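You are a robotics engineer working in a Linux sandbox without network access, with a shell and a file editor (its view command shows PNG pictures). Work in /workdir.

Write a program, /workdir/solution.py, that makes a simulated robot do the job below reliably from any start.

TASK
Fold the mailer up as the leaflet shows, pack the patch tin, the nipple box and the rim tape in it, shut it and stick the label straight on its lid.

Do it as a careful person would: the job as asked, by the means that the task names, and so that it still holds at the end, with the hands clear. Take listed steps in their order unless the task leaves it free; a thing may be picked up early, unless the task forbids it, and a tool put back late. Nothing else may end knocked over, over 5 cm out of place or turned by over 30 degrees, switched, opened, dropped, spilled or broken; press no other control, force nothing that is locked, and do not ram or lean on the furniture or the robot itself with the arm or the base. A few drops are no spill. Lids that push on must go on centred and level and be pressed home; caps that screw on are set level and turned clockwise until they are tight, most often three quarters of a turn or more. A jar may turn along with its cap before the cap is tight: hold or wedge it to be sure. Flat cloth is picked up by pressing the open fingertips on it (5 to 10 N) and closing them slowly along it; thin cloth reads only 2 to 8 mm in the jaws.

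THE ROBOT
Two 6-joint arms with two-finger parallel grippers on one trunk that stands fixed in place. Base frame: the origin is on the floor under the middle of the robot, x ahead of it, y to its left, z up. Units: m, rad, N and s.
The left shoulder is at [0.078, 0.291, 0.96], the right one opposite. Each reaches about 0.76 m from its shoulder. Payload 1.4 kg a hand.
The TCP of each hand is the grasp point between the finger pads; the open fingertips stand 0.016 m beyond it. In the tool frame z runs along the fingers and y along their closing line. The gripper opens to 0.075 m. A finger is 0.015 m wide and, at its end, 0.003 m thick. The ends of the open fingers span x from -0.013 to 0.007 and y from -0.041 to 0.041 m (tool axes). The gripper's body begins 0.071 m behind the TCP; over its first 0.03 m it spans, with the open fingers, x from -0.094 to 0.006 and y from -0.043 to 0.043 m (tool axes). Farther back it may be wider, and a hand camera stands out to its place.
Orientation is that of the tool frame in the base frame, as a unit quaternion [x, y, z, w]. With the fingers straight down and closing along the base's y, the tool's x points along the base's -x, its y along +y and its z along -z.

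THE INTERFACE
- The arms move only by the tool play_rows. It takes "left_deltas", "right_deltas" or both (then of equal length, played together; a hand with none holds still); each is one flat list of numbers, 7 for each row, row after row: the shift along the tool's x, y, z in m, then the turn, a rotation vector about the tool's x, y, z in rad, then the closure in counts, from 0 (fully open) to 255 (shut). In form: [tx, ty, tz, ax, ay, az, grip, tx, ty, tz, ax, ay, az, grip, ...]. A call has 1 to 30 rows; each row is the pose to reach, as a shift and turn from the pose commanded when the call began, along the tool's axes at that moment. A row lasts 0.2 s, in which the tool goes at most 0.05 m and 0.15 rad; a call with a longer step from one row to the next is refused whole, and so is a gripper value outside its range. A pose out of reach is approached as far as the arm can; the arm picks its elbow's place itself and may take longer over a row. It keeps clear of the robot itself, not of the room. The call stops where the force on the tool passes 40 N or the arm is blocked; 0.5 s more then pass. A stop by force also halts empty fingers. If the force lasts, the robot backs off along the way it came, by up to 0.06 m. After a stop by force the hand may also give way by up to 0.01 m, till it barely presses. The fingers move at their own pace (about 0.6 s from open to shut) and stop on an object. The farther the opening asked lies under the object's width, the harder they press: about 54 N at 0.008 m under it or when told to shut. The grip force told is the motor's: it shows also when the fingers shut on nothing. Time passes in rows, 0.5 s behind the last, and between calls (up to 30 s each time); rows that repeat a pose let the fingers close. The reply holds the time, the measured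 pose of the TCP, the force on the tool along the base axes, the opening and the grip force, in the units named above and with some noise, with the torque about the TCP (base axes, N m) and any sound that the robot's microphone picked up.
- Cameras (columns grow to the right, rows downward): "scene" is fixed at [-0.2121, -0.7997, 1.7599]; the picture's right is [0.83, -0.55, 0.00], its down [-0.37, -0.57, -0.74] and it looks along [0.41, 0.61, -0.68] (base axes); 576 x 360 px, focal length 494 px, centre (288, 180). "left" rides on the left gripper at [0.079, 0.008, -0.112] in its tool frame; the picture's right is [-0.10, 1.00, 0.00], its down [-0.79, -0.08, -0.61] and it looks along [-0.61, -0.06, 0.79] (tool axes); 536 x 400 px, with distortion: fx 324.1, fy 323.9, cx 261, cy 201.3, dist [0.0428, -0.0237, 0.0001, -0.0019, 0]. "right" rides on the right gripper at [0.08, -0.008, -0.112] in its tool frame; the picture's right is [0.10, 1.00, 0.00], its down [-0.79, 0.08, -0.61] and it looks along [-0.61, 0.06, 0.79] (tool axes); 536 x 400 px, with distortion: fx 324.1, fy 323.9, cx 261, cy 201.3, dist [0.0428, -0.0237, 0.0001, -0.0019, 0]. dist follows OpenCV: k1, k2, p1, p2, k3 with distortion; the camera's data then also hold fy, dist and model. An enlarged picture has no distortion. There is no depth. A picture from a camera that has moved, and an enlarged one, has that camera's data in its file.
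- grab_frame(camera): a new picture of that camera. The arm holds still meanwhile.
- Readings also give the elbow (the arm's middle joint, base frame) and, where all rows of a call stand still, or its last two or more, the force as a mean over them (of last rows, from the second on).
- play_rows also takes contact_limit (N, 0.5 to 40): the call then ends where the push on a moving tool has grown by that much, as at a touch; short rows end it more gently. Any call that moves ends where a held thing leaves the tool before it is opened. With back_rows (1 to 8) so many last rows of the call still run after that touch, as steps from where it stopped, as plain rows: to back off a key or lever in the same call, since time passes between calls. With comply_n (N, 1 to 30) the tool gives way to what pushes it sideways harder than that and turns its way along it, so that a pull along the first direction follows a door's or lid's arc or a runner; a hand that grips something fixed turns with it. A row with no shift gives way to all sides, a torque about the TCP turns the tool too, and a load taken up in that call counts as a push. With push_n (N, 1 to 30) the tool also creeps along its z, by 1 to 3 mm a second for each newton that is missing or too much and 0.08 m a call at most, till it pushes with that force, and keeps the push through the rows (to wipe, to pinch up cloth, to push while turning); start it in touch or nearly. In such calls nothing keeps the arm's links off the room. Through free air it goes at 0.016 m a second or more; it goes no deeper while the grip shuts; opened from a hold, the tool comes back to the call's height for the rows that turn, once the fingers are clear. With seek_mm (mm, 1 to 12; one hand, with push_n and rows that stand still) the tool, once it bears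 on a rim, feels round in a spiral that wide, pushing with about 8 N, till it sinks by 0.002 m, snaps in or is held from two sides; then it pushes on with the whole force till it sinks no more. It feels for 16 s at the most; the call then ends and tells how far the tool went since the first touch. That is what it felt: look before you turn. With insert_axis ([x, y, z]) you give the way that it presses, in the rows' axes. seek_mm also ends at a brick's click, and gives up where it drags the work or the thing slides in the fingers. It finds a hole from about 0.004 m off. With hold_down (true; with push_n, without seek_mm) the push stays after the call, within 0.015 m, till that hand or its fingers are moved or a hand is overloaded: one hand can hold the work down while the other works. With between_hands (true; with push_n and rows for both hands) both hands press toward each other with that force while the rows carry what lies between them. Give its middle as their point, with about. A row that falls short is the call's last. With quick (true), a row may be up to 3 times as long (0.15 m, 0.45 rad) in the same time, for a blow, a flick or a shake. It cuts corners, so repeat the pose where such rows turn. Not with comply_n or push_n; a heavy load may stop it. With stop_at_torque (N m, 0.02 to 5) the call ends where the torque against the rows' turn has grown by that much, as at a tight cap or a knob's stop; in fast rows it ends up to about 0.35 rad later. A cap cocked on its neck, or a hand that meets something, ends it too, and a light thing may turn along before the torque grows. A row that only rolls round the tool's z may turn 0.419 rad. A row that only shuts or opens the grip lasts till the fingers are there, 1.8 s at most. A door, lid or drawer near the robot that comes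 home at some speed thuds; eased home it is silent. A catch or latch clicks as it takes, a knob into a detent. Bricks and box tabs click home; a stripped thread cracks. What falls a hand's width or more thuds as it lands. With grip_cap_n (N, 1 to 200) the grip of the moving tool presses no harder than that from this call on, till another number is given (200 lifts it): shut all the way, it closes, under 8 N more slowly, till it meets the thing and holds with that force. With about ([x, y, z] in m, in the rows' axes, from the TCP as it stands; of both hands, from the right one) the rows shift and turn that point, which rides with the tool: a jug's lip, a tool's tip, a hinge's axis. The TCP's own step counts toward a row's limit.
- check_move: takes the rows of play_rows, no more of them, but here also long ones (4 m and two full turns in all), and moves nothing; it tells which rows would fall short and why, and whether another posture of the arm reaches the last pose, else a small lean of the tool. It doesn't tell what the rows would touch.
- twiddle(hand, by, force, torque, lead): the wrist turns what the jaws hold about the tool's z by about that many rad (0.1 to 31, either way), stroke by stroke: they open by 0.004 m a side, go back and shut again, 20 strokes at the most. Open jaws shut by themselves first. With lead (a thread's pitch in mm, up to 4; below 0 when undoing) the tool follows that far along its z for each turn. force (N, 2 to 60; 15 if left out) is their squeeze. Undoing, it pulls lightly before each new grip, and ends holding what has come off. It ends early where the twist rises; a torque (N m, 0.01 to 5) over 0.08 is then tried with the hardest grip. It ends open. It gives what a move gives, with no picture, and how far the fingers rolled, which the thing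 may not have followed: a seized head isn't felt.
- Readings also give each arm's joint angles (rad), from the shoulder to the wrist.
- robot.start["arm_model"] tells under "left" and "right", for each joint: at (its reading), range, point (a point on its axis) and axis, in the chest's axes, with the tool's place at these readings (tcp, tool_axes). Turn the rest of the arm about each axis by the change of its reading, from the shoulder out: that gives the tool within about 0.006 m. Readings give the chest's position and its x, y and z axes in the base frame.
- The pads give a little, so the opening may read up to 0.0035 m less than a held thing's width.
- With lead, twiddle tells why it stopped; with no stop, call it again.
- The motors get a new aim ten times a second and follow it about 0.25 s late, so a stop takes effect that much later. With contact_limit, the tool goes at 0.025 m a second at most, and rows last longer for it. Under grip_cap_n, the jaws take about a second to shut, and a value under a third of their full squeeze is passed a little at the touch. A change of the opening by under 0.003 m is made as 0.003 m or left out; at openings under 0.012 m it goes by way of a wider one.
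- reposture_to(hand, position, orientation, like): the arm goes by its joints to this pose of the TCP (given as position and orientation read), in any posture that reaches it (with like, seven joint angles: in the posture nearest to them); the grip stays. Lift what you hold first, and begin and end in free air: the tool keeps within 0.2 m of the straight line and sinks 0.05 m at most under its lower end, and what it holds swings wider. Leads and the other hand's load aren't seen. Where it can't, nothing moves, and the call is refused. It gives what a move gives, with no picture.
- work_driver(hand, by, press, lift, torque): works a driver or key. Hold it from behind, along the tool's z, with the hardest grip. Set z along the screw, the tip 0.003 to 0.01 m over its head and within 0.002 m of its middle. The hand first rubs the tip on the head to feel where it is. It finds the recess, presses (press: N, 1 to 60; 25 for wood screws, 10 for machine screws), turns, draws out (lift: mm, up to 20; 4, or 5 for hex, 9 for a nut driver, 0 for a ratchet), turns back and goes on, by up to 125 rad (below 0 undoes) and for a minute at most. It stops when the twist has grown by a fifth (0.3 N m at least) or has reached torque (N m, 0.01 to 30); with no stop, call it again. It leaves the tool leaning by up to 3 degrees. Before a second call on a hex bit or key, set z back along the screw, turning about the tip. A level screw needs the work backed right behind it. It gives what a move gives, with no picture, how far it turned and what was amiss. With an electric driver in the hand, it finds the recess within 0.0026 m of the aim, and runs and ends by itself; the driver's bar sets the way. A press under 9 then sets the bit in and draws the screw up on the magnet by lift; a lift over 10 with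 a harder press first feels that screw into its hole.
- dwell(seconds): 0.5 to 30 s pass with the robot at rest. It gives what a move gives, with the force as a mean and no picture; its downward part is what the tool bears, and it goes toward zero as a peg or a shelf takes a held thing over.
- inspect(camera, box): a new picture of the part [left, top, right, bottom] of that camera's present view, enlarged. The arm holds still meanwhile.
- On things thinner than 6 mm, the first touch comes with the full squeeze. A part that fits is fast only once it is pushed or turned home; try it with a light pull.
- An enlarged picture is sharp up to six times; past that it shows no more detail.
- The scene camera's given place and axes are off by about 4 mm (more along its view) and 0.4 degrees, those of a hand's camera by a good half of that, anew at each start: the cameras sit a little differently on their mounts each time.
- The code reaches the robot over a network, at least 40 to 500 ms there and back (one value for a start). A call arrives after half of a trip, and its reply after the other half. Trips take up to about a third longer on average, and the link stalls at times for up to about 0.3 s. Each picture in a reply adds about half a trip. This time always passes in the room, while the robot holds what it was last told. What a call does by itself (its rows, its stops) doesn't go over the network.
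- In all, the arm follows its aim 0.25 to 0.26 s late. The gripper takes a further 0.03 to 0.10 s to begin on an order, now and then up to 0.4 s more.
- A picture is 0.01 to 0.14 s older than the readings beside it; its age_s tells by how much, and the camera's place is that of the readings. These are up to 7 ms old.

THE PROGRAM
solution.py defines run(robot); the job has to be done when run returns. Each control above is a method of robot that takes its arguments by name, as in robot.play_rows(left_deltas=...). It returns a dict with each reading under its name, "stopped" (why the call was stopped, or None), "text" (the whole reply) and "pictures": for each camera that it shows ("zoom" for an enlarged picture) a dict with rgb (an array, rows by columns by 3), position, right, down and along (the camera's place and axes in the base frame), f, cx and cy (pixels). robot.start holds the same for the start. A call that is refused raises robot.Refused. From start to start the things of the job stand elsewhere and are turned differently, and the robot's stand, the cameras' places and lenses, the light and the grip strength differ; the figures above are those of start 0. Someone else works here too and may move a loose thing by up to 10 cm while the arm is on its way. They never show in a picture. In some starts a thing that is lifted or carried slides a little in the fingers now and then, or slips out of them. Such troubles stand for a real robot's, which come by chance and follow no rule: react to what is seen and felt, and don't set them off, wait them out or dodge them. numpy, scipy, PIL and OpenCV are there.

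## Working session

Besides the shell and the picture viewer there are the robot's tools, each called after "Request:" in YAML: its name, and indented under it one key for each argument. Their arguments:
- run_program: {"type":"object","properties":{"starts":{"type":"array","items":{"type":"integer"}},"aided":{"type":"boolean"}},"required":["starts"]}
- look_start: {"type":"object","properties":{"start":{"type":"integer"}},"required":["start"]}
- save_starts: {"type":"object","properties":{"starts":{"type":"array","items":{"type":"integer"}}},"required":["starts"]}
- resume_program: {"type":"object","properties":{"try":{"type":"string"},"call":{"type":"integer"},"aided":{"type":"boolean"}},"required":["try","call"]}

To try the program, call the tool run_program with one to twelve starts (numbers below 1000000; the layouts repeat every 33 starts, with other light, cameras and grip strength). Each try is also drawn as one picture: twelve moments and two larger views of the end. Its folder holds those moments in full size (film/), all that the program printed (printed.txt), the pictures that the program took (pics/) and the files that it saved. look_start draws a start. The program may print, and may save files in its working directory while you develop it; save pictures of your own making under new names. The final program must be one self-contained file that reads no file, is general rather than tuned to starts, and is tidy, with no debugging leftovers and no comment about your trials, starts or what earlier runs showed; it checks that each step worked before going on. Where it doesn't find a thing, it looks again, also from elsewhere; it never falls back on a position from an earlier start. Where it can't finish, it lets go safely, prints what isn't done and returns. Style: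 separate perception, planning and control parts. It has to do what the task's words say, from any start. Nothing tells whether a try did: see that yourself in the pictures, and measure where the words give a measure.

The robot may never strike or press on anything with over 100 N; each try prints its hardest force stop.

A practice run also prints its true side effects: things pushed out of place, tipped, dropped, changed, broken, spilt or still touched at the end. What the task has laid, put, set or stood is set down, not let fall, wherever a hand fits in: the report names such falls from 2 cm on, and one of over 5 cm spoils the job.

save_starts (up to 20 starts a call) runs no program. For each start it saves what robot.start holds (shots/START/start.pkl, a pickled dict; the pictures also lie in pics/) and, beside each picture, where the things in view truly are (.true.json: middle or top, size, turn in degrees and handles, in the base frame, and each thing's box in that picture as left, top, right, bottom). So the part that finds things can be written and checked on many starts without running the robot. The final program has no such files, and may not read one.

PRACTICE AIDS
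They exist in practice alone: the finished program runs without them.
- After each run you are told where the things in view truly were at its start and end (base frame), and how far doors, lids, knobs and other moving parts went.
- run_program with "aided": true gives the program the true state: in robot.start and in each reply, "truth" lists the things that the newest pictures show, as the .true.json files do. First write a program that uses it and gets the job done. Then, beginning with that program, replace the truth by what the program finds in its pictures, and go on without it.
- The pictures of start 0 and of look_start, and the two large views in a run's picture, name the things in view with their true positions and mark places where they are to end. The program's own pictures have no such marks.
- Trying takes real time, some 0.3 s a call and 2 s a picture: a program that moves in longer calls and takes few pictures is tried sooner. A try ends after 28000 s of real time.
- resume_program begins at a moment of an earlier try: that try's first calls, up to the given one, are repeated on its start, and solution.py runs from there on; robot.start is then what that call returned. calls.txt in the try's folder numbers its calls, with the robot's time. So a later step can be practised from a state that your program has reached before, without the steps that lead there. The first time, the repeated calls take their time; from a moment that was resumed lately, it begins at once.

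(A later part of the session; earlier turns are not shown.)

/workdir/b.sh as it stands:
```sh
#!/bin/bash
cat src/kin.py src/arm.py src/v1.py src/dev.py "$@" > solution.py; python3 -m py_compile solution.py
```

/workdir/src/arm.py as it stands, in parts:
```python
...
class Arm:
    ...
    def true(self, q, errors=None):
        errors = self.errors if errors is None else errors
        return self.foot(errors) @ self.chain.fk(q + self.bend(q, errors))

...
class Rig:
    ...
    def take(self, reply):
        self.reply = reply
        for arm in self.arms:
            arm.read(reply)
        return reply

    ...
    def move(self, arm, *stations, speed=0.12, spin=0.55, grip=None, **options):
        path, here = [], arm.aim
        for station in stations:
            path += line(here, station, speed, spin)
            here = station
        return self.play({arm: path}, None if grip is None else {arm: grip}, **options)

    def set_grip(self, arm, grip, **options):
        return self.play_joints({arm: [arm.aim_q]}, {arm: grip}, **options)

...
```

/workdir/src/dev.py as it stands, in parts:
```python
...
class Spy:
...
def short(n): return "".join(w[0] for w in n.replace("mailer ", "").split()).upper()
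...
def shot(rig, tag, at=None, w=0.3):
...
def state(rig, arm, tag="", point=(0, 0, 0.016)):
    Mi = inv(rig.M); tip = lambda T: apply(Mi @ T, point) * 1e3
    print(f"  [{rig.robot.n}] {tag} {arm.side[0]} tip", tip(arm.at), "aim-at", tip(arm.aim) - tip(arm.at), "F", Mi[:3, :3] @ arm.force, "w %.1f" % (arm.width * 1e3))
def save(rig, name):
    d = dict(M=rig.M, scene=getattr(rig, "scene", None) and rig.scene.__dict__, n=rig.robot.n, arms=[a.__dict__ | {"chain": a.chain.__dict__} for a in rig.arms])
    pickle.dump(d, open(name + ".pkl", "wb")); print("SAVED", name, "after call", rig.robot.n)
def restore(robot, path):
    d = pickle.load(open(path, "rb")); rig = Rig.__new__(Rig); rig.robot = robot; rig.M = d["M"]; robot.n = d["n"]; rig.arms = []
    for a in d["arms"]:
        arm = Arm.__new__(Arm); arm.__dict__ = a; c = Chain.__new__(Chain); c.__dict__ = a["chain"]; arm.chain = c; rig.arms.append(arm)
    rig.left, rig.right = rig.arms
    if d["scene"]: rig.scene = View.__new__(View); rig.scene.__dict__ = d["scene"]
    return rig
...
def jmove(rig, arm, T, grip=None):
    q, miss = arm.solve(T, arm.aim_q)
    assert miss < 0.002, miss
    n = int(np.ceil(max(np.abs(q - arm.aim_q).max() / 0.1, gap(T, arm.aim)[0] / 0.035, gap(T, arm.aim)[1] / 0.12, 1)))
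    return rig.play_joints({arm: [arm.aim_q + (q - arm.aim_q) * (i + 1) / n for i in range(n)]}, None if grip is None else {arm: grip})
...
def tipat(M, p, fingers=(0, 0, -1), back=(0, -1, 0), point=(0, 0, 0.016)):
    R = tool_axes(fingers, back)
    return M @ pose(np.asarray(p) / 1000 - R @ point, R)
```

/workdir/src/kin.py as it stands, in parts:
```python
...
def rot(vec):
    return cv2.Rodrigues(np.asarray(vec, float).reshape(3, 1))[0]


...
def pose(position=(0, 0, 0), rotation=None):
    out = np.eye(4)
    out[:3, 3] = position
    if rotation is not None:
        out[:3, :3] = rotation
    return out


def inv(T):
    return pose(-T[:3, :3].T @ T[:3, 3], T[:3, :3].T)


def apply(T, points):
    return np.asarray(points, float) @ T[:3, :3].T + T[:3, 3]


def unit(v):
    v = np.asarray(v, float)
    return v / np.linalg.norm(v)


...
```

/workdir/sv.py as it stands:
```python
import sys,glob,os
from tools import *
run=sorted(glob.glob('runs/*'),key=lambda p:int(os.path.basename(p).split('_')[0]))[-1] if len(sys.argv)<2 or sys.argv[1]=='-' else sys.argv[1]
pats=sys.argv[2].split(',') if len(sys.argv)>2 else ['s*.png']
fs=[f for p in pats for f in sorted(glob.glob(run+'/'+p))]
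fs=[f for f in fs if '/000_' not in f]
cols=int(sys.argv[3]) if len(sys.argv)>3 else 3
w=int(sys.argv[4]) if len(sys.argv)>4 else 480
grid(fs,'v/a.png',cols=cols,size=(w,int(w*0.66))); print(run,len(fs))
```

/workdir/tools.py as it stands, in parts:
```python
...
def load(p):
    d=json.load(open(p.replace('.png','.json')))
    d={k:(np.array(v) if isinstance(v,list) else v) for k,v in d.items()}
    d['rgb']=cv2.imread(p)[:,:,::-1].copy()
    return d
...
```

View /workdir/start0/pics/000_scene.png

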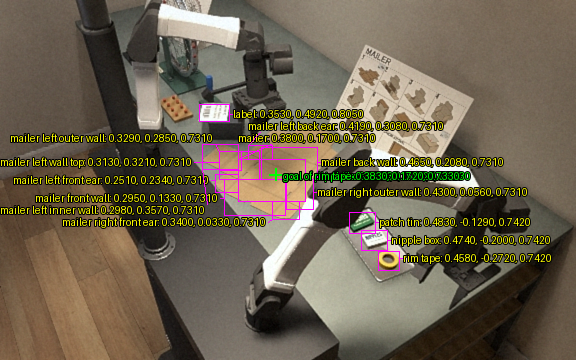

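```bash
cd /workdir; ls runs v; cat src/e2.py; cat runs/010_start3/printed.txt | tail -40; cat runs/013_start3/printed.txt | tail -30; python3 -c "
import json
d=json.load(open('shots/3/pics/000_scene.true.json'))
for t in (d if isinstance(d,list) else d['things']): print({k:v for k,v in t.items() if k!='box'})
" | cut -c1-420
```

```text
runs:
003_start1
004_start1
005_start3
005_start7
006_start1
006_start11
006_start9
007_start3
008_start3
009_start3
010_start3
011_start3
012_start3
013_start3

v:
a.png
rect.png

def run(robot):
    robot = Spy(robot); rig = restore(robot, "/workdir/runs/009_start3/held.pkl"); M = rig.M
    L, R = rig.left, rig.right
    pt = (-0.002, -0.0375, 0.016)
    for lean, z0 in ((30, 0.0), (15, -0.7), (45, 0.5)):
        s, c = np.sin(np.radians(lean)), np.cos(np.radians(lean))
        P = lambda u, z: tipat(M, (u, 0, z), fingers=(-s, 0, -c), point=pt)
        rig.move(R, P(250, 40))
        rig.move(R, P(243, z0 - 1), speed=0.06); state(rig, R, "down", pt)
        for u, z in ((238, z0), (234, z0), (230, z0), (229, z0 + 2), (229, z0 + 5), (229, 10), (227, 20)):
            rig.move(R, P(u, z), speed=0.01); state(rig, R, f"{u} {z}", pt)
            if z in (z0 + 5, 20): shot(rig, "up", apply(M, [0.22, 0, 0.02]), 0.12)
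        rig.move(R, P(250, 20)); shot(rig, "off", apply(M, [0.22, 0, 0.02]), 0.12)
  [22] down r tip [244.3  -0.4  -0.4] aim-at [-1.3  0.4 -0.6] F [1.8 1.7 3.6] w 75.0
  [23] 238 0.0 r tip [242.5  -0.6  -0.2] aim-at [-4.5  0.6  0.2] F [1.6 1.6 1.8] w 75.0
  [24] 234 0.0 r tip [238.3  -1.4  -0.1] aim-at [-4.3  1.4  0.1] F [ 1.9 -1.1  2.5] w 75.0
  [25] 230 0.0 r tip [235.4  -1.4  -0.3] aim-at [-5.4  1.4  0.3] F [3.1 0.9 3. ] w 75.0
  [26] 229 2.0 r tip [235.3  -1.3  -0. ] aim-at [-6.3  1.3  2. ] F [3.3 1.4 1.6] w 75.0
  [27] 229 5.0 r tip [235.2  -0.9   2.8] aim-at [-6.2  0.9  2.2] F [ 3.5  0.3 -1.1] w 75.0
[28] up: ROW=1 | M=[0.408, 0.013, 0.731] yaw -91.0 tilt 0
  [29] 229 10 r tip [231.7   0.9   8. ] aim-at [-2.7 -0.9  2. ] F [-0.4  1.3 -2.4] w 75.0
  [30] 227 20 r tip [228.6   0.   19. ] aim-at [-1.6 -0.   1. ] F [ 1.2  1.6 -1.2] w 75.0
[31] up: ROW=1 | M=[0.408, 0.013, 0.731] yaw -91.0 tilt 0
[33] off: ROW=1 | M=[0.408, 0.013, 0.731] yaw -91.0 tilt 0
  [35] down r tip [242.7  -1.2  -0.6] aim-at [ 0.3  1.2 -1.1] F [-0.   0.2  1.7] w 75.0
  [36] 238 -0.7 r tip [238.1  -0.4  -0.7] aim-at [-0.1  0.4  0. ] F [ 0.3 -0.8  0.5] w 75.0
  [37] 234 -0.7 r tip [236.   -0.5  -0.9] aim-at [-2.   0.5  0.2] F [ 0.3 -0.9  1.3] w 75.0
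  [38] 230 -0.7 r tip [235.6  -0.5  -1.2] aim-at [-5.6  0.5  0.5] F [ 3.4 -1.   1.8] w 75.0
  [39] 229 1.3 r tip [235.3  -0.3   0.4] aim-at [-6.3  0.3  0.9] F [ 2.8 -1.1 -1.1] w 75.0
  [40] 229 4.3 r tip [235.5  -0.2   3.1] aim-at [-6.5  0.2  1.2] F [ 2.   1.1 -1.4] w 75.0
[41] up: ROW=2 | M=[0.408, 0.013, 0.731] yaw -91.0 tilt 0
  [42] 229 10 r tip [235.3  -0.3   8.5] aim-at [-6.3  0.3  1.5] F [ 1.8  0.3 -1.3] w 75.0
  [43] 227 20 r tip [234.   -0.5  18.9] aim-at [-7.   0.5  1.1] F [ 2.6  0.4 -0.7] w 75.0
[44] up: RIW=3 ROW=5 RWT=3 | M=[0.408, 0.013, 0.731] yaw -91.0 tilt 0
[46] off: RIW=1 RWT=1 | M=[0.408, 0.013, 0.731] yaw -91.0 tilt 0
  [48] down r tip [244.   -0.8   0.5] aim-at [-1.   0.8 -1. ] F [ 1.3 -3.5  3.6] w 74.9
  [49] 238 0.5 r tip [240.3  -0.3   1. ] aim-at [-2.3  0.3 -0.5] F [3.2 3.4 1.7] w 75.0
  [50] 234 0.5 r tip [237.7  -0.5   0.5] aim-at [-3.7  0.5 -0. ] F [ 2.4 -0.6  2.9] w 75.0
  [51] 230 0.5 r tip [235.   -0.3   0.5] aim-at [-5.   0.3  0. ] F [5.1 1.1 4.2] w 74.9
  [52] 229 2.5 r tip [234.6  -0.3   1.1] aim-at [-5.6  0.3  1.4] F [5.3 1.8 1.2] w 75.0
  [53] 229 5.5 r tip [234.6  -0.4   2.5] aim-at [-5.6  0.4  3. ] F [ 4.   2.2 -1.2] w 75.0
[54] up: RIW=1 RWT=1 | M=[0.408, 0.014, 0.731] yaw -91.0 tilt 0
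  [55] 229 10 r tip [234.4  -0.5   8. ] aim-at [-5.4  0.5  2. ] F [ 3.7  3.6 -3.1] w 75.0
  [56] 227 20 r tip [228.4  -0.6  19. ] aim-at [-1.4  0.6  1. ] F [ 0.5 -0.3 -1.9] w 75.0
[57] up: RIW=1 RWT=1 | M=[0.408, 0.014, 0.731] yaw -91.0 tilt 0
[59] off: RIW=1 RWT=1 | M=[0.408, 0.014, 0.731] yaw -91.0 tilt 0
  [19] hold l tip [22.7 43.5 -0.5] aim-at [-2.7  1.5 -8.5] F [-2.4  2.   7.5] w 0.0
[ 0.  -1.  -0.3]
  [20] over r tip [  25.2 -140.6   59.8] aim-at [-0.2  0.6  0.2] F [ 4.  -1.4  0.6] w 75.0
SAVED held after call 20
  [21] down r tip [  24.3 -136.2   -1.1] aim-at [ 0.7  1.2 -0.9] F [ 0.  -0.9  1.8] w 75.0
  [22] in r tip [  26.3 -127.1   -1. ] aim-at [-1.3  7.1 -0.5] F [ 1.6 -3.6 -1.3] w 75.0
  [23] th 10 r tip [  27.2 -126.3    7.3] aim-at [-2.2  7.3  2.3] F [-0.7 -2.7 -2.1] w 75.0
[24] th10: BW=2 FW=1 | M=[0.409, 0.009, 0.734] yaw -90.0 tilt 2
  [25] th 20 r tip [  24.2 -119.3   19.5] aim-at [0.8 3.1 0.7] F [-1.4  1.2 -1.2] w 75.0
[26] th20: FW=1 | M=[0.409, 0.009, 0.731] yaw -90.0 tilt 0
  [27] th 30 r tip [  24.5 -114.6   29.7] aim-at [0.5 3.1 0.6] F [ 2.6 -1.1 -0.4] w 75.0
[28] th30: FW=1 | M=[0.409, 0.009, 0.731] yaw -90.0 tilt 0
  [29] th 40 r tip [  25.2 -107.4   38.2] aim-at [-0.2  2.3  1.1] F [-0.4 -0.6  0.1] w 75.0
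[30] th40: FW=1 | M=[0.409, 0.009, 0.731] yaw -90.0 tilt 0
  [31] th 50 r tip [ 24.8 -99.1  47.4] aim-at [ 0.2  1.8 -0.2] F [-0.2 -0.6 -1.3] w 75.0
[32] th50: FW=1 | M=[0.409, 0.009, 0.731] yaw -90.0 tilt 0
[34] off: FW=1 | M=[0.409, 0.009, 0.731] yaw -90.0 tilt 0
[36] later: FW=1 | M=[0.409, 0.009, 0.731] yaw -90.0 tilt 0
SAVED lifted after call 36
{'name': 'mailer', 'centre': [0.408, 0.012, 0.731], 'size': [0.176, 0.113, 0.003], 'yaw': -91.0, 'tilt': 0, 'foot_top_z': [0.73, 0.733]}
{'name': 'patch tin', 'centre': [0.557, -0.332, 0.742], 'size': [0.07, 0.042, 0.016], 'yaw': 161.0, 'tilt': 0, 'foot_top_z': [0.734, 0.75]}
{'name': 'mailer inside', 'top': [0.412, 0.012, 0.733], 'size': [0.132, 0.086], 'yaw': -91.0}
{'name': 'nipple box', 'centre': [0.583, -0.265, 0.742], 'size': [0.058, 0.04, 0.017], 'yaw': 152.0, 'tilt': 0, 'foot_top_z': [0.734, 0.751]}
{'name': 'rim tape', 'centre': [0.616, -0.198, 0.742], 'size': [0.052, 0.052, 0.016], 'yaw': 157.0, 'tilt': 0, 'foot_top_z': [0.734, 0.75]}
{'name': 'label', 'centre': [0.422, 0.416, 0.805], 'size': [0.1, 0.092, 0.0], 'yaw': -115.0, 'tilt': 0, 'foot_top_z': [0.804, 0.806]}
{'name': 'mailer left front ear', 'centre': [0.318, 0.123, 0.731], 'handles': [[0.322, 0.143, 0.731]], 'moves': 'turns', 'axis': [1.0, -0.01, 0.0], 'pivot': [0.315, 0.098, 0.731], 'now': -0.0, 'shut_open': [90.0, 0.0]}
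{'name': 'mailer left outer wall', 'centre': [0.409, 0.137, 0.731], 'moves': 'turns', 'axis': [1.0, -0.01, 0.0], 'pivot': [0.409, 0.1, 0.731], 'now': -0.0, 'shut_open': [90.0, 0.0]}
{'name': 'mailer front wall', 'centre': [0.315, 0.013, 0.731], 'moves': 'turns', 'axis': [0.01, 1.0, 0.0], 'pivot': [0.351, 0.013, 0.731], 'now': 0.0, 'shut_open': [90.0, 0.0]}
{'name': 'mailer left wall top', 'centre': [0.41, 0.177, 0.731], 'moves': 'turns', 'axis': [1.0, -0.01, 0.0], 'pivot': [0.41, 0.173, 0.731], 'now': 0.0, 'shut_open': [90.0, 0.0]}
{'name': 'mailer left inner wall', 'centre': [0.41, 0.216, 0.731], 'handles': [[0.411, 0.244, 0.731]], 'moves': 'turns', 'axis': [1.0, -0.01, 0.0], 'pivot': [0.41, 0.18, 0.731], 'now': 0.0, 'shut_open': [90.0, 0.0]}
{'name': 'mailer left back ear', 'centre': [0.501, 0.121, 0.731], 'handles': [[0.497, 0.14, 0.731]], 'moves': 'turns', 'axis': [1.0, -0.01, 0.0], 'pivot': [0.503, 0.096, 0.731], 'now': 0.0, 'shut_open': [90.0, 0.0]}
{'name': 'mailer right front ear', 'centre': [0.315, -0.097, 0.731], 'handles': [[0.318, -0.116, 0.731]], 'moves': 'turns', 'axis': [-1.0, 0.01, 0.0], 'pivot': [0.313, -0.072, 0.731], 'now': -0.0, 'shut_open': [90.0, 0.0]}
{'name': 'mailer back wall', 'centre': [0.501, 0.011, 0.731], 'moves': 'turns', 'axis': [-0.01, -1.0, 0.0], 'pivot': [0.464, 0.011, 0.731], 'now': -0.0, 'shut_open': [90.0, 0.0]}
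{'name': 'mailer right outer wall', 'centre': [0.406, -0.113, 0.731], 'moves': 'turns', 'axis': [-1.0, 0.01, 0.0], 'pivot': [0.407, -0.076, 0.731], 'now': -0.0, 'shut_open': [90.0, 0.0]}
{'name': 'mailer left lid wing', 'centre': [0.593, 0.114, 0.731], 'handles': [[0.604, 0.143, 0.731]], 'moves': 'turns', 'axis': [1.0, -0.01, 0.0], 'pivot': [0.592, 0.087, 0.731], 'now': 0.0, 'shut_open': [90.0, 0.0]}
```

```bash
cd /workdir; ls runs/003_start1 runs/003_start1/pics runs/004_start1 runs/004_start1/pics runs/006_start1 | head -120; cat runs/013_start3/calls.txt | tail -5
```

```text
runs/003_start1:
calls.txt
film
film.png
pics
printed.txt
solution.py

runs/003_start1/pics:
000_left.json
000_left.png
000_right.json
000_right.png
000_scene.json
000_scene.png
001_zoom.json
001_zoom.png
002_zoom.json
002_zoom.png
003_zoom.json
003_zoom.png
004_zoom.json
004_zoom.png
005_zoom.json
005_zoom.png
006_zoom.json
006_zoom.png
007_zoom.json
007_zoom.png
008_zoom.json
008_zoom.png
009_zoom.json
009_zoom.png
010_zoom.json
010_zoom.png

runs/004_start1:
calls.txt
film
film.png
pics
printed.txt
solution.py

runs/004_start1/pics:
000_left.json
000_left.png
000_right.json
000_right.png
000_scene.json
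000_scene.png
001_zoom.json
001_zoom.png
002_zoom.json
002_zoom.png
003_zoom.json
003_zoom.png
004_zoom.json
004_zoom.png
005_zoom.json
005_zoom.png
006_zoom.json
006_zoom.png
007_zoom.json
007_zoom.png
008_zoom.json
008_zoom.png
009_zoom.json
009_zoom.png
010_zoom.json
010_zoom.png
011_zoom.json
011_zoom.png
012_zoom.json
012_zoom.png
013_left.json
013_left.png
015_left.json
015_left.png

runs/006_start1:
cal.pkl
calls.txt
film
film.png
fit.pkl
pics
printed.txt
solution.py
32 59.6 s inspect
33 61.0 s play_rows
34 61.2 s inspect
35 72.2 s dwell
36 72.7 s inspect
```

```bash
cd /workdir; python3 sv.py runs/004_start1 'pics/*zoom.png' 4 400; cp v/a.png v/b.png; python3 sv.py runs/003_start1 'pics/*zoom.png' 4 400
```

```text
runs/004_start1 12
runs/003_start1 10
```

View /workdir/v/a.png

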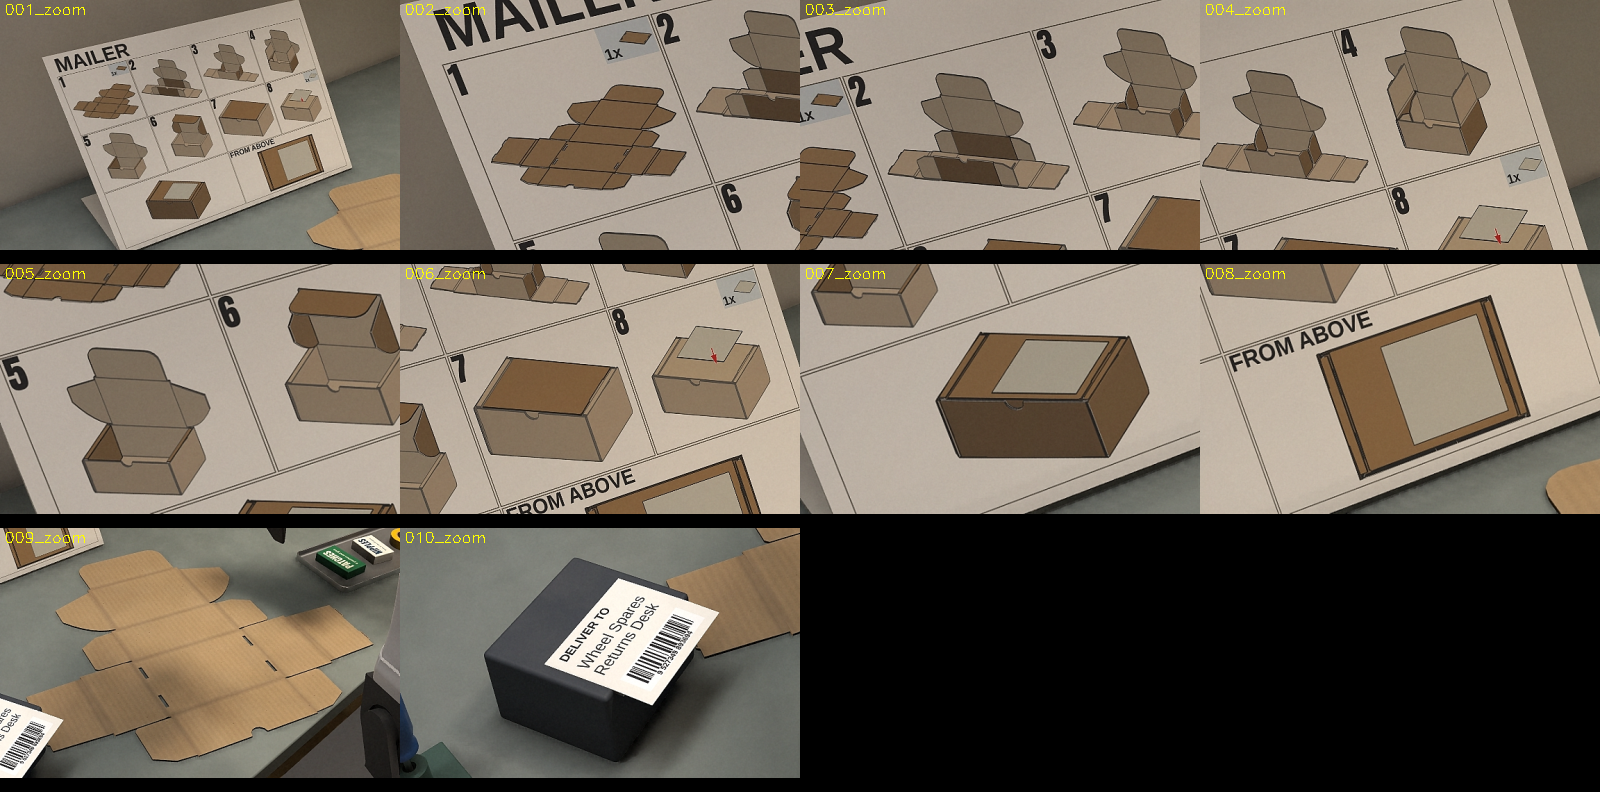

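View /workdir/v/b.png

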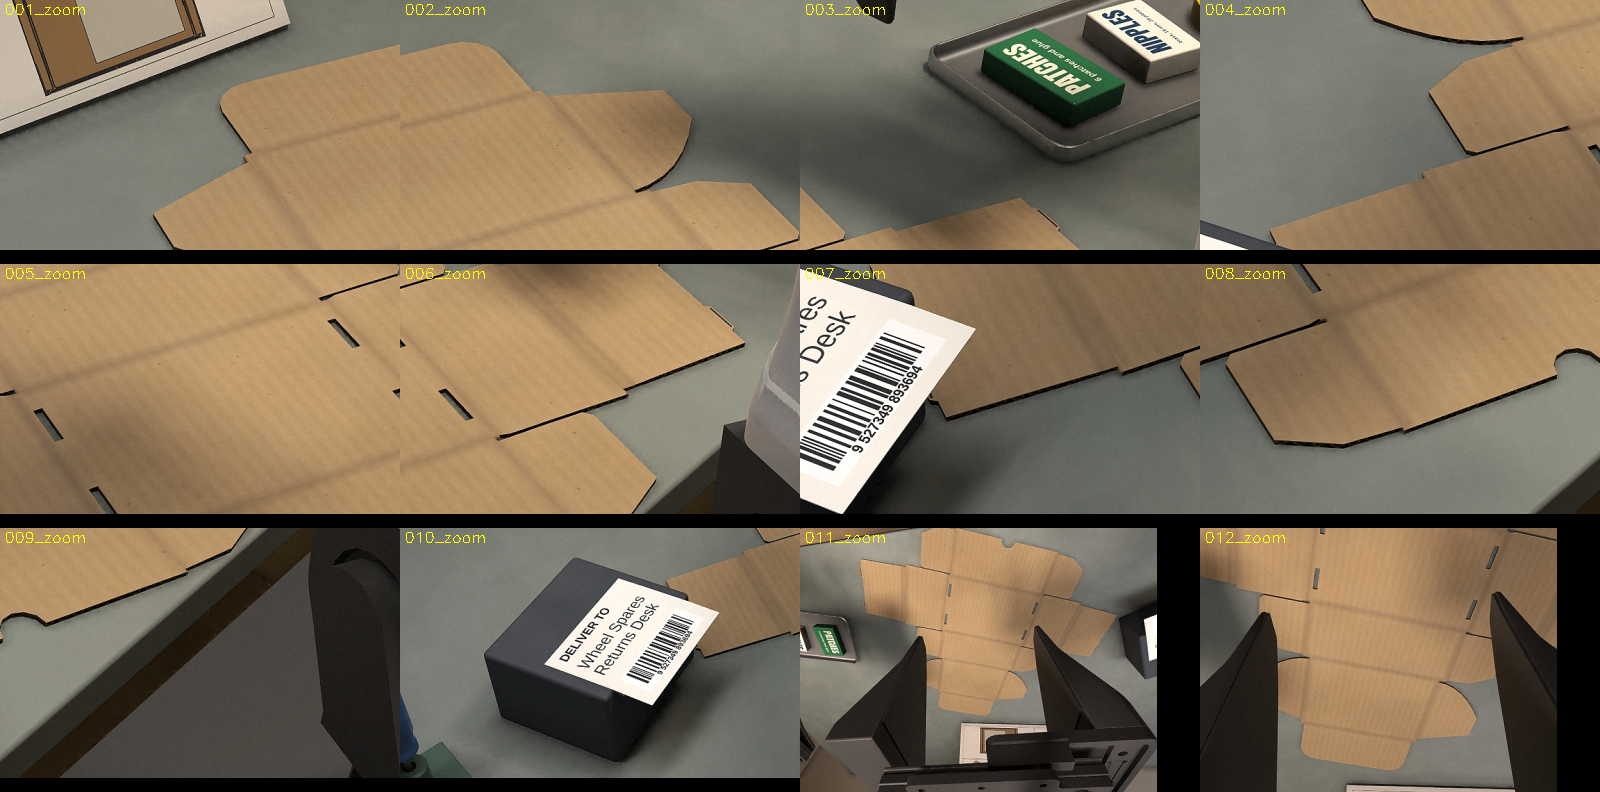

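```bash
cd /workdir; cat > src/e4.py <<'EOF'

def run(robot):
    robot = Spy(robot); rig = restore(robot, "/workdir/runs/009_start3/held.pkl"); M = rig.M
    L, R = rig.left, rig.right
    pt = (-0.002, -0.0375, 0.016)
    def P(u, z, lean=15):
        s, c = np.sin(np.radians(lean)), np.cos(np.radians(lean))
        return tipat(M, (u, 0, z), fingers=(-s, 0, -c), point=pt)
    look = lambda tag: shot(rig, tag, apply(M, [0.16, 0, 0.04]), 0.16)
    rig.move(R, P(250, 40))
    rig.move(R, P(243, -1.7), speed=0.06)
    rig.move(R, P(229, -0.7), speed=0.015); state(rig, R, "in", pt)
    A = lambda r, th: P(88.2 + r * np.cos(np.radians(th)), -0.7 + r * np.sin(np.radians(th)), 15 - 0.0 * th)
    for a, b in ((0, 8), (8, 16), (16, 24), (24, 32), (32, 40)):
        rig.move(R, *[A(141, t) for t in np.linspace(a, b, 4)[1:]], speed=0.02); state(rig, R, f"th {b}", pt); look(f"th{b}")
    rig.move(R, A(180, 40)); look("off")
    rig.take(robot.dwell(seconds=10)); look("later")
    save(rig, "lifted")
EOF
./b.sh src/e4.py; python3 -c "
import pickle,numpy as np
s=pickle.load(open('shots/3/start.pkl','rb'))
for k,v in s['arm_model']['right'].items(): print(k,v)"
```

```text
at [-0.66689, 0.07034, 0.0, 1.62124, 1.44548, 1.5797, -0.66532]
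range [[-2.58309, 3.01942], [-1.53589, 2.05949], [0.0, 0.0], [0.03491, 3.05433], [-1.53589, 1.53589], [0.03491, 3.10669], [-2.05949, 2.05949]]
point [[0.06, -0.3, -0.0409], [0.0757, -0.3124, 0.0], [0.0757, -0.3124, 0.0], [0.0903, -0.3238, 0.2633], [0.2871, -0.4788, 0.2934], [0.3184, -0.5034, 0.2196], [0.2872, -0.4793, 0.1841]]
axis [[0.0, 0.0, 1.0], [0.6186, 0.7857, 0.0], [0.0, 0.0, 0.0], [0.6186, 0.7857, 0.0], [0.6186, 0.7857, 0.0], [-0.7857, 0.6186, -0.0044], [-0.002, -0.0097, -1.0]]
slides [False, False, False, False, False, False, False]
tcp [0.243, -0.4805, 0.0532]
tool_axes [[-1.0, 0.0016, 0.002], [0.0016, 1.0, -0.0097], [-0.002, -0.0097, -1.0]]
```

Request:
resume_program:
  try: "runs/009_start3"
  call: 20
  aided: true

```text
start 3: the program ran to its end; ended at 75 s after 17 calls; force stops 0; side effects: post box is still touched; picture: runs/014_start3/film.png
truly, at the start (base frame, m): mailer middle [0.408, 0.012, 0.731], turned -91.0 degrees; patch tin middle [0.557, -0.332, 0.742], turned 161.0 degrees; mailer inside top [0.412, 0.012, 0.733], turned -91.0 degrees; nipple box middle [0.583, -0.265, 0.742], turned 152.0 degrees; rim tape middle [0.616, -0.198, 0.742], turned 157.0 degrees; label middle [0.422, 0.416, 0.805], turned -115.0 degrees; mailer left front ear middle [0.318, 0.123, 0.731], turned to -0.0 degrees (shut 90.0, open 0.0); mailer left outer wall middle [0.409, 0.137, 0.731], turned to -0.0 degrees (shut 90.0, open 0.0); mailer front wall middle [0.315, 0.013, 0.731], turned to 0.0 degrees (shut 90.0, open 0.0); mailer left wall top middle [0.41, 0.177, 0.731], turned to 0.0 degrees (shut 90.0, open 0.0); mailer left inner wall middle [0.41, 0.216, 0.731], turned to 0.0 degrees (shut 90.0, open 0.0); mailer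 left back ear middle [0.501, 0.121, 0.731], turned to 0.0 degrees (shut 90.0, open 0.0); mailer right front ear middle [0.315, -0.097, 0.731], turned to -0.0 degrees (shut 90.0, open 0.0); mailer back wall middle [0.501, 0.011, 0.731], turned to -0.0 degrees (shut 90.0, open 0.0); mailer right outer wall middle [0.406, -0.113, 0.731], turned to -0.0 degrees (shut 90.0, open 0.0); mailer left lid wing middle [0.593, 0.114, 0.731], turned to 0.0 degrees (shut 90.0, open 0.0)
truly, at the end (base frame, m): mailer middle [0.408, 0.013, 0.731], turned -91.0 degrees; patch tin middle [0.557, -0.332, 0.742], turned 161.0 degrees; mailer inside top [0.412, 0.013, 0.733], turned -91.0 degrees; nipple box middle [0.583, -0.265, 0.742], turned 152.0 degrees; rim tape middle [0.616, -0.198, 0.742], turned 157.0 degrees; label middle [0.422, 0.416, 0.805], turned -115.0 degrees; mailer front wall middle [0.315, 0.014, 0.732], turned to 0.0 degrees (shut 90.0, open 0.0); mailer back wall middle [0.501, 0.011, 0.731], turned to -0.0 degrees (shut 90.0, open 0.0); mailer left outer wall middle [0.409, 0.138, 0.731], turned to 0.0 degrees (shut 90.0, open 0.0); mailer left front ear middle [0.318, 0.124, 0.732], turned to 0.0 degrees (shut 90.0, open 0.0); mailer left back ear middle [0.501, 0.122, 0.732], turned to 0.0 degrees (shut 90.0, open 0.0); mailer right inner wall middle [0.405, -0.191, 0.732], turned to 0.4 degrees (shut 90.0, open 0.0); mailer right wall top middle [0.405, -0.152, 0.732], turned to 0.3 degrees (shut 90.0, open 0.0); mailer right outer wall middle [0.406, -0.112, 0.732], turned to 0.0 degrees (shut 90.0, open 0.0); mailer left wall top middle [0.41, 0.177, 0.731], turned to 0.0 degrees (shut 90.0, open 0.0); mailer right front ear middle [0.315, -0.096, 0.732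], turned to 0.0 degrees (shut 90.0, open 0.0)
truly, parts that move: mailer left front ear turns from 90 (shut) to 0 (open) degrees: -0 at the start, -0 to -0 on the way, 0 at the end; mailer left outer wall turns from 90 (shut) to 0 (open) degrees: -0 at the start, -0 to -0 on the way, 0 at the end; mailer front wall turns from 90 (shut) to 0 (open) degrees: 0 at the start, 0 to 0 on the way, 0 at the end; mailer left wall top turns from 90 (shut) to 0 (open) degrees: 0 at the start, 0 to 0 on the way, 0 at the end; mailer left inner wall turns from 90 (shut) to 0 (open) degrees: 0 at the start, 0 to 0 on the way, -0 at the end; mailer left back ear turns from 90 (shut) to 0 (open) degrees: 0 at the start, 0 to 0 on the way, 0 at the end; mailer right front ear turns from 90 (shut) to 0 (open) degrees: -0 at the start, -0 to -0 on the way, 0 at the end; mailer back wall turns from 90 (shut) to 0 (open) degrees: -0 at the start, -0 to -0 on the way, -0 at the end
  [23] in r tip [236.3  -1.3  -1.1] aim-at [-7.3  1.3  0.4] F [ 4.1 -4.2  1.8] w 75.0
  [24] th 8 r tip [234.7  -1.   17.8] aim-at [-6.9  1.   1.1] F [ 1.2 -0.1 -1.2] w 75.0
[25] th8: RIW=2 ROW=4 RWT=3 | M=[0.408, 0.013, 0.731] yaw -91.0 tilt 0
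  [26] th 16 r tip [226.    0.4  37. ] aim-at [-2.3 -0.4  1.1] F [ 0.2 -0.5 -1.5] w 75.0
[27] th16:  | M=[0.408, 0.013, 0.731] yaw -91.0 tilt 0
  [28] th 24 r tip [219.2   0.9  55. ] aim-at [-2.2 -0.9  1.7] F [ 0.5  0.4 -1.4] w 75.0
[29] th24:  | M=[0.408, 0.013, 0.731] yaw -91.0 tilt 0
  [30] th 32 r tip [209.9   0.1  73. ] aim-at [-2.1 -0.1  1. ] F [ 0.1  0.6 -1.2] w 75.0
[31] th32:  | M=[0.408, 0.013, 0.731] yaw -91.0 tilt 0
  [32] th 40 r tip [197.8   0.1  89.1] aim-at [-1.6 -0.1  0.8] F [-0.2  2.5 -2. ] w 75.0
[33] th40:  | M=[0.408, 0.013, 0.731] yaw -91.0 tilt 0
[35] off:  | M=[0.408, 0.013, 0.731] yaw -91.0 tilt 0
[37] later:  | M=[0.408, 0.013, 0.731] yaw -91.0 tilt 0
SAVED lifted after call 37
```

```bash
cd /workdir; cat >> src/dev.py <<'EOF'
def angles(robot):
    return " ".join(f"{short(t['name'])}={t['now']:.1f}" for t in sorted(robot.last, key=lambda t: t["name"]) if "now" in t and abs(t["now"]) > 0.4) + "".join(f" | M={t['centre']} yaw {t['yaw']} tilt {t['tilt']}" for t in robot.last if t["name"] == "mailer")
def handshot(rig, arm, tag, point=None, w=0.03):
    rig.nshot = getattr(rig, "nshot", 0) + 1
    if point is None:
        im = rig.robot.grab_frame(camera=arm.side)["pictures"][arm.side]["rgb"]
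    else:
        Q = apply(inv(arm.mount), point); p = Q[:2] / Q[2] * 324 + [261, 201]; s = w * 324 / Q[2]
        im = rig.robot.inspect(camera=arm.side, box=[int(max(0, p[0] - s)), int(max(0, p[1] - s * .75)), int(min(536, p[0] + s)), int(min(400, p[1] + s * .75))])["pictures"]["zoom"]["rgb"]
    cv2.imwrite(f"s{rig.nshot:02d}_{tag}.png", im[:, :, ::-1]); print(f"[{rig.robot.n}] {tag}:", angles(rig.robot))
def counts(mm): return 255 * (1 - mm / 75)
def turn_about(M, p, axis, deg):
    R = rot(M[:3, :3] @ unit(axis) * np.radians(deg)); c = apply(M, np.asarray(p) / 1000)
    return pose(c - R @ c, R)
EOF
cat > src/e5.py <<'EOF'

def run(robot):
    robot = Spy(robot); rig = restore(robot, "/workdir/runs/007_start3/cal.pkl"); M = rig.M
    L, R = rig.left, rig.right
    outer, inner = (-0.002, 0.0375, 0.016), (-0.002, -0.0375, 0.016)
    def P(v, z, lean=2.3, side=10):
        return tipat(M, (30, v, z), fingers=(-np.tan(np.radians(side)), np.tan(np.radians(lean)), -1), back=(1, 0, 0), point=outer)
    look = lambda tag: shot(rig, tag, apply(M, [0.0, -0.07, 0.03]), 0.16)
    jmove(rig, R, P(-135, 40), 0)
    rig.move(R, P(-134, -1.0, 4), speed=0.06); state(rig, R, "down", outer)
    rig.move(R, P(-127, -1.0, 4), speed=0.02); state(rig, R, "in", outer); state(rig, R, "   ", inner)
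    T0 = P(-127.5, -9)
    rig.move(R, T0, speed=0.02); state(rig, R, "press", outer); state(rig, R, "   ", inner)
    handshot(rig, R, "pressed", outer)
    rig.set_grip(R, counts(71.5)); state(rig, R, "pinch", outer); print(rig.reply["right_grasp_force"])
    handshot(rig, R, "pinched", outer)
    save(rig, "pinched")
    down = pose(M[:3, :3] @ [0, 0, -0.007])
    A = lambda th: down @ turn_about(M, (0, -54, 0), (-1, 0, 0), th) @ inv(down) @ T0
    for a, b in ((0, 10), (10, 20), (20, 30)):
        try: rig.move(R, *[A(t) for t in np.linspace(a, b, 3)[1:]], spin=0.4)
        except Trouble as e: print(e); break
        state(rig, R, f"th {b}", outer); state(rig, R, "   ", inner); print(rig.reply["right_grasp_force"]); handshot(rig, R, f"th{b}", outer)
    look("up")
    rig.set_grip(R, 0); look("open")
    rig.move(R, pose([-0.003, 0, 0.06]) @ R.aim); look("off")
    rig.take(robot.dwell(seconds=10)); look("later")
    save(rig, "lifted")
EOF
./b.sh src/e5.py
```

```text
(no output)
```

Request:
resume_program:
  try: "runs/007_start3"
  call: 17
  aided: true

```text
start 3: the program ran to its end; ended at 71 s after 20 calls; force stops 0; side effects: none; picture: runs/015_start3/film.png
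truly, at the start (base frame, m): mailer middle [0.408, 0.012, 0.731], turned -91.0 degrees; patch tin middle [0.557, -0.332, 0.742], turned 161.0 degrees; mailer inside top [0.412, 0.012, 0.733], turned -91.0 degrees; nipple box middle [0.583, -0.265, 0.742], turned 152.0 degrees; rim tape middle [0.616, -0.198, 0.742], turned 157.0 degrees; label middle [0.422, 0.416, 0.805], turned -115.0 degrees; mailer left front ear middle [0.318, 0.123, 0.731], turned to -0.0 degrees (shut 90.0, open 0.0); mailer left outer wall middle [0.409, 0.137, 0.731], turned to -0.0 degrees (shut 90.0, open 0.0); mailer front wall middle [0.315, 0.013, 0.731], turned to 0.0 degrees (shut 90.0, open 0.0); mailer left wall top middle [0.41, 0.177, 0.731], turned to 0.0 degrees (shut 90.0, open 0.0); mailer left inner wall middle [0.41, 0.216, 0.731], turned to 0.0 degrees (shut 90.0, open 0.0); mailer left back ear middle [0.501, 0.121, 0.731], turned to 0.0 degrees (shut 90.0, open 0.0); mailer right front ear middle [0.315, -0.097, 0.731], turned to -0.0 degrees (shut 90.0, open 0.0); mailer back wall middle [0.501, 0.011, 0.731], turned to -0.0 degrees (shut 90.0, open 0.0); mailer right outer wall middle [0.406, -0.113, 0.731], turned to -0.0 degrees (shut 90.0, open 0.0); mailer left lid wing middle [0.593, 0.114, 0.731], turned to 0.0 degrees (shut 90.0, open 0.0)
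truly, at the end (base frame, m): mailer middle [0.409, 0.012, 0.732], turned -91.0 degrees; mailer inside top [0.413, 0.012, 0.733], turned -91.0 degrees; label middle [0.422, 0.416, 0.805], turned -115.0 degrees; mailer front wall middle [0.316, 0.013, 0.733], turned to 2.5 degrees (shut 90.0, open 0.0); mailer right front ear middle [0.316, -0.097, 0.733], turned to 0.0 degrees (shut 90.0, open 0.0); mailer right outer wall middle [0.407, -0.113, 0.732], turned to 0.0 degrees (shut 90.0, open 0.0); mailer left front ear middle [0.318, 0.123, 0.733], turned to 0.0 degrees (shut 90.0, open 0.0); mailer right wall top middle [0.407, -0.153, 0.732], turned to -0.0 degrees (shut 90.0, open 0.0); mailer back wall middle [0.502, 0.011, 0.732], turned to -0.0 degrees (shut 90.0, open 0.0); mailer left outer wall middle [0.41, 0.137, 0.732], turned to 0.0 degrees (shut 90.0, open 0.0); mailer right inner wall middle [0.406, -0.192, 0.732], turned to -0.0 degrees (shut 90.0, open 0.0); mailer right back ear middle [0.499, -0.099, 0.732], turned to 0.0 degrees (shut 90.0, open 0.0); mailer left wall top middle [0.41, 0.177, 0.732], turned to 0.0 degrees (shut 90.0, open 0.0); mailer left back ear middle [0.501, 0.121, 0.732], turned to 0.0 degrees (shut 90.0, open 0.0); mailer left inner wall middle [0.411, 0.216, 0.732], turned to 0.0 degrees (shut 90.0, open 0.0); mailer lid middle [0.593, 0.01, 0.731], turned to 0.0 degrees (shut 90.0, open 0.0)
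truly, parts that move: mailer left front ear turns from 90 (shut) to 0 (open) degrees: -0 at the start, -0 to -0 on the way, 0 at the end; mailer left outer wall turns from 90 (shut) to 0 (open) degrees: -0 at the start, -0 to -0 on the way, 0 at the end; mailer front wall turns from 90 (shut) to 0 (open) degrees: 0 at the start, 0 to 9.6 on the way, 2.5 at the end; mailer left wall top turns from 90 (shut) to 0 (open) degrees: 0 at the start, 0 to 0 on the way, 0 at the end; mailer left inner wall turns from 90 (shut) to 0 (open) degrees: 0 at the start, 0 to 0 on the way, 0 at the end; mailer left back ear turns from 90 (shut) to 0 (open) degrees: 0 at the start, 0 to 0 on the way, 0 at the end; mailer right front ear turns from 90 (shut) to 0 (open) degrees: -0 at the start, -0 to -0 on the way, 0 at the end; mailer back wall turns from 90 (shut) to 0 (open) degrees: -0 at the start, -0 to -0 on the way, -0 at the end
  [19] down r tip [  29.9 -135.8    0.8] aim-at [ 0.1  1.8 -1.8] F [ 0.2 -0.2  1.1] w 75.0
  [20] in r tip [  29.3 -128.8    0.2] aim-at [ 0.7  1.8 -1.2] F [ 1.  -2.1  0.3] w 75.0
  [20]     r tip [ 29.3 -53.9   5.1] aim-at [ 0.7  1.7 -0.9] F [ 1.  -2.1  0.3] w 75.0
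  [21] press r tip [  29.9 -129.3   -2.7] aim-at [ 0.1  1.8 -6.3] F [ 2.3 -2.4 15.7] w 74.9
  [21]     r tip [ 30.3 -54.3   0.1] aim-at [-0.3  1.8 -6.1] F [ 2.3 -2.4 15.7] w 74.9
[22] pressed:  | M=[0.409, 0.012, 0.732] yaw -91.0 tilt 0
  [23] pinch r tip [  30.2 -129.5   -2.7] aim-at [-0.2  2.  -6.3] F [ 1.9 -3.1 14.2] w 73.1
5.9
[24] pinched:  | M=[0.409, 0.012, 0.732] yaw -91.0 tilt 0
SAVED pinched after call 24
  [25] th 10 r tip [  29.7 -128.4    9.5] aim-at [ 0.3  1.7 -5.7] F [ 0.5 -4.5 11.3] w 73.0
  [25]     r tip [ 30.  -54.1  -0.3] aim-at [ 0.   1.7 -5.9] F [ 0.5 -4.5 11.3] w 73.0
4.7
[26] th10: FW=9.6 | M=[0.409, 0.012, 0.731] yaw -91.0 tilt 0
  [27] th 20 r tip [  29.2 -125.2   22.9] aim-at [ 0.8  1.5 -6.6] F [ 1.1 -2.   9.5] w 71.7
  [27]     r tip [ 29.2 -53.8   0. ] aim-at [ 0.8  1.5 -6.6] F [ 1.1 -2.   9.5] w 71.7
0.0
[28] th20: FW=2.5 | M=[0.409, 0.012, 0.732] yaw -91.0 tilt 0
  [29] th 30 r tip [  28.1 -120.3   35.6] aim-at [ 1.9  1.7 -7.6] F [-1.8  1.7  9.5] w 71.7
  [29]     r tip [ 28.5 -54.2   0.3] aim-at [ 1.5  1.9 -7.2] F [-1.8  1.7  9.5] w 71.7
0.1
[30] th30: FW=2.5 | M=[0.409, 0.012, 0.732] yaw -91.0 tilt 0
[31] up: FW=2.5 | M=[0.409, 0.012, 0.732] yaw -91.0 tilt 0
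[33] open: FW=2.5 | M=[0.409, 0.012, 0.732] yaw -91.0 tilt 0
[35] off: FW=2.5 | M=[0.409, 0.012, 0.732] yaw -91.0 tilt 0
[37] later: FW=2.5 | M=[0.409, 0.012, 0.732] yaw -91.0 tilt 0
SAVED lifted after call 37
```

```bash
cd /workdir; python3 sv.py - 's*.png' 3 520
```

```text
runs/015_start3 9
```

View /workdir/v/a.png

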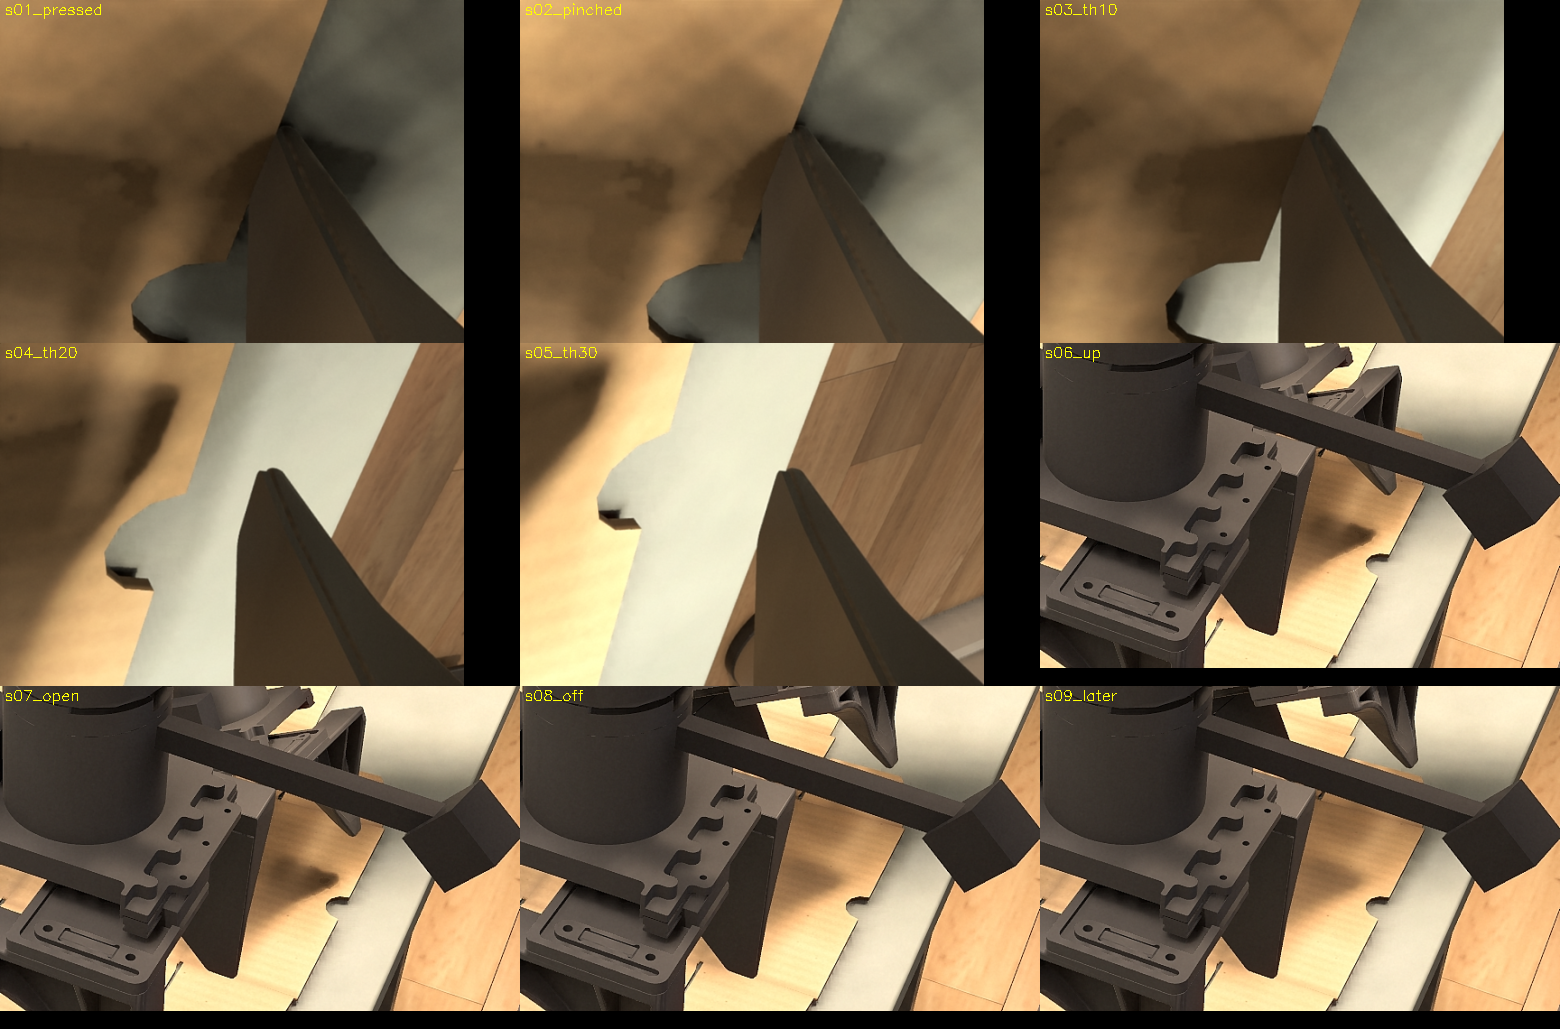

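```bash
cd /workdir; cat > src/e5.py <<'EOF'

def run(robot):
    robot = Spy(robot); rig = restore(robot, "/workdir/runs/015_start3/pinched.pkl"); M = rig.M
    L, R = rig.left, rig.right
    outer, inner = (-0.002, 0.0375, 0.016), (-0.002, -0.0375, 0.016)
    def P(v, z, lean=2.3, side=10):
        return tipat(M, (30, v, z), fingers=(-np.tan(np.radians(side)), np.tan(np.radians(lean)), -1), back=(1, 0, 0), point=outer)
    look = lambda tag: shot(rig, tag, apply(M, [0.0, -0.07, 0.03]), 0.16)
    T0 = P(-127.5, -9)
    down = pose(M[:3, :3] @ [0, 0, -0.007])
    A = lambda th: down @ turn_about(M, (0, -54, 0), (-1, 0, 0), th) @ inv(down) @ T0
    for top, w in ((25, 70), (30, 69), (30, 66), (30, 55), (30, 35)):
        rig.set_grip(R, counts(w)); print("pinch", rig.reply["right_grasp_force"], R.width)
        rig.move(R, *[A(t) for t in np.linspace(0, top, 5)[1:]], spin=0.7)
        state(rig, R, f"th {top}", outer); print(rig.reply["right_grasp_force"]); handshot(rig, R, f"th{top}")
        rig.set_grip(R, 0); handshot(rig, R, f"open")
        rig.move(R, *[A(t) for t in np.linspace(top, 0, 5)[1:]], spin=0.7); state(rig, R, f"back", outer); handshot(rig, R, f"back")
    save(rig, "lifted")
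EOF
./b.sh src/e5.py
```

```text
(no output)
```

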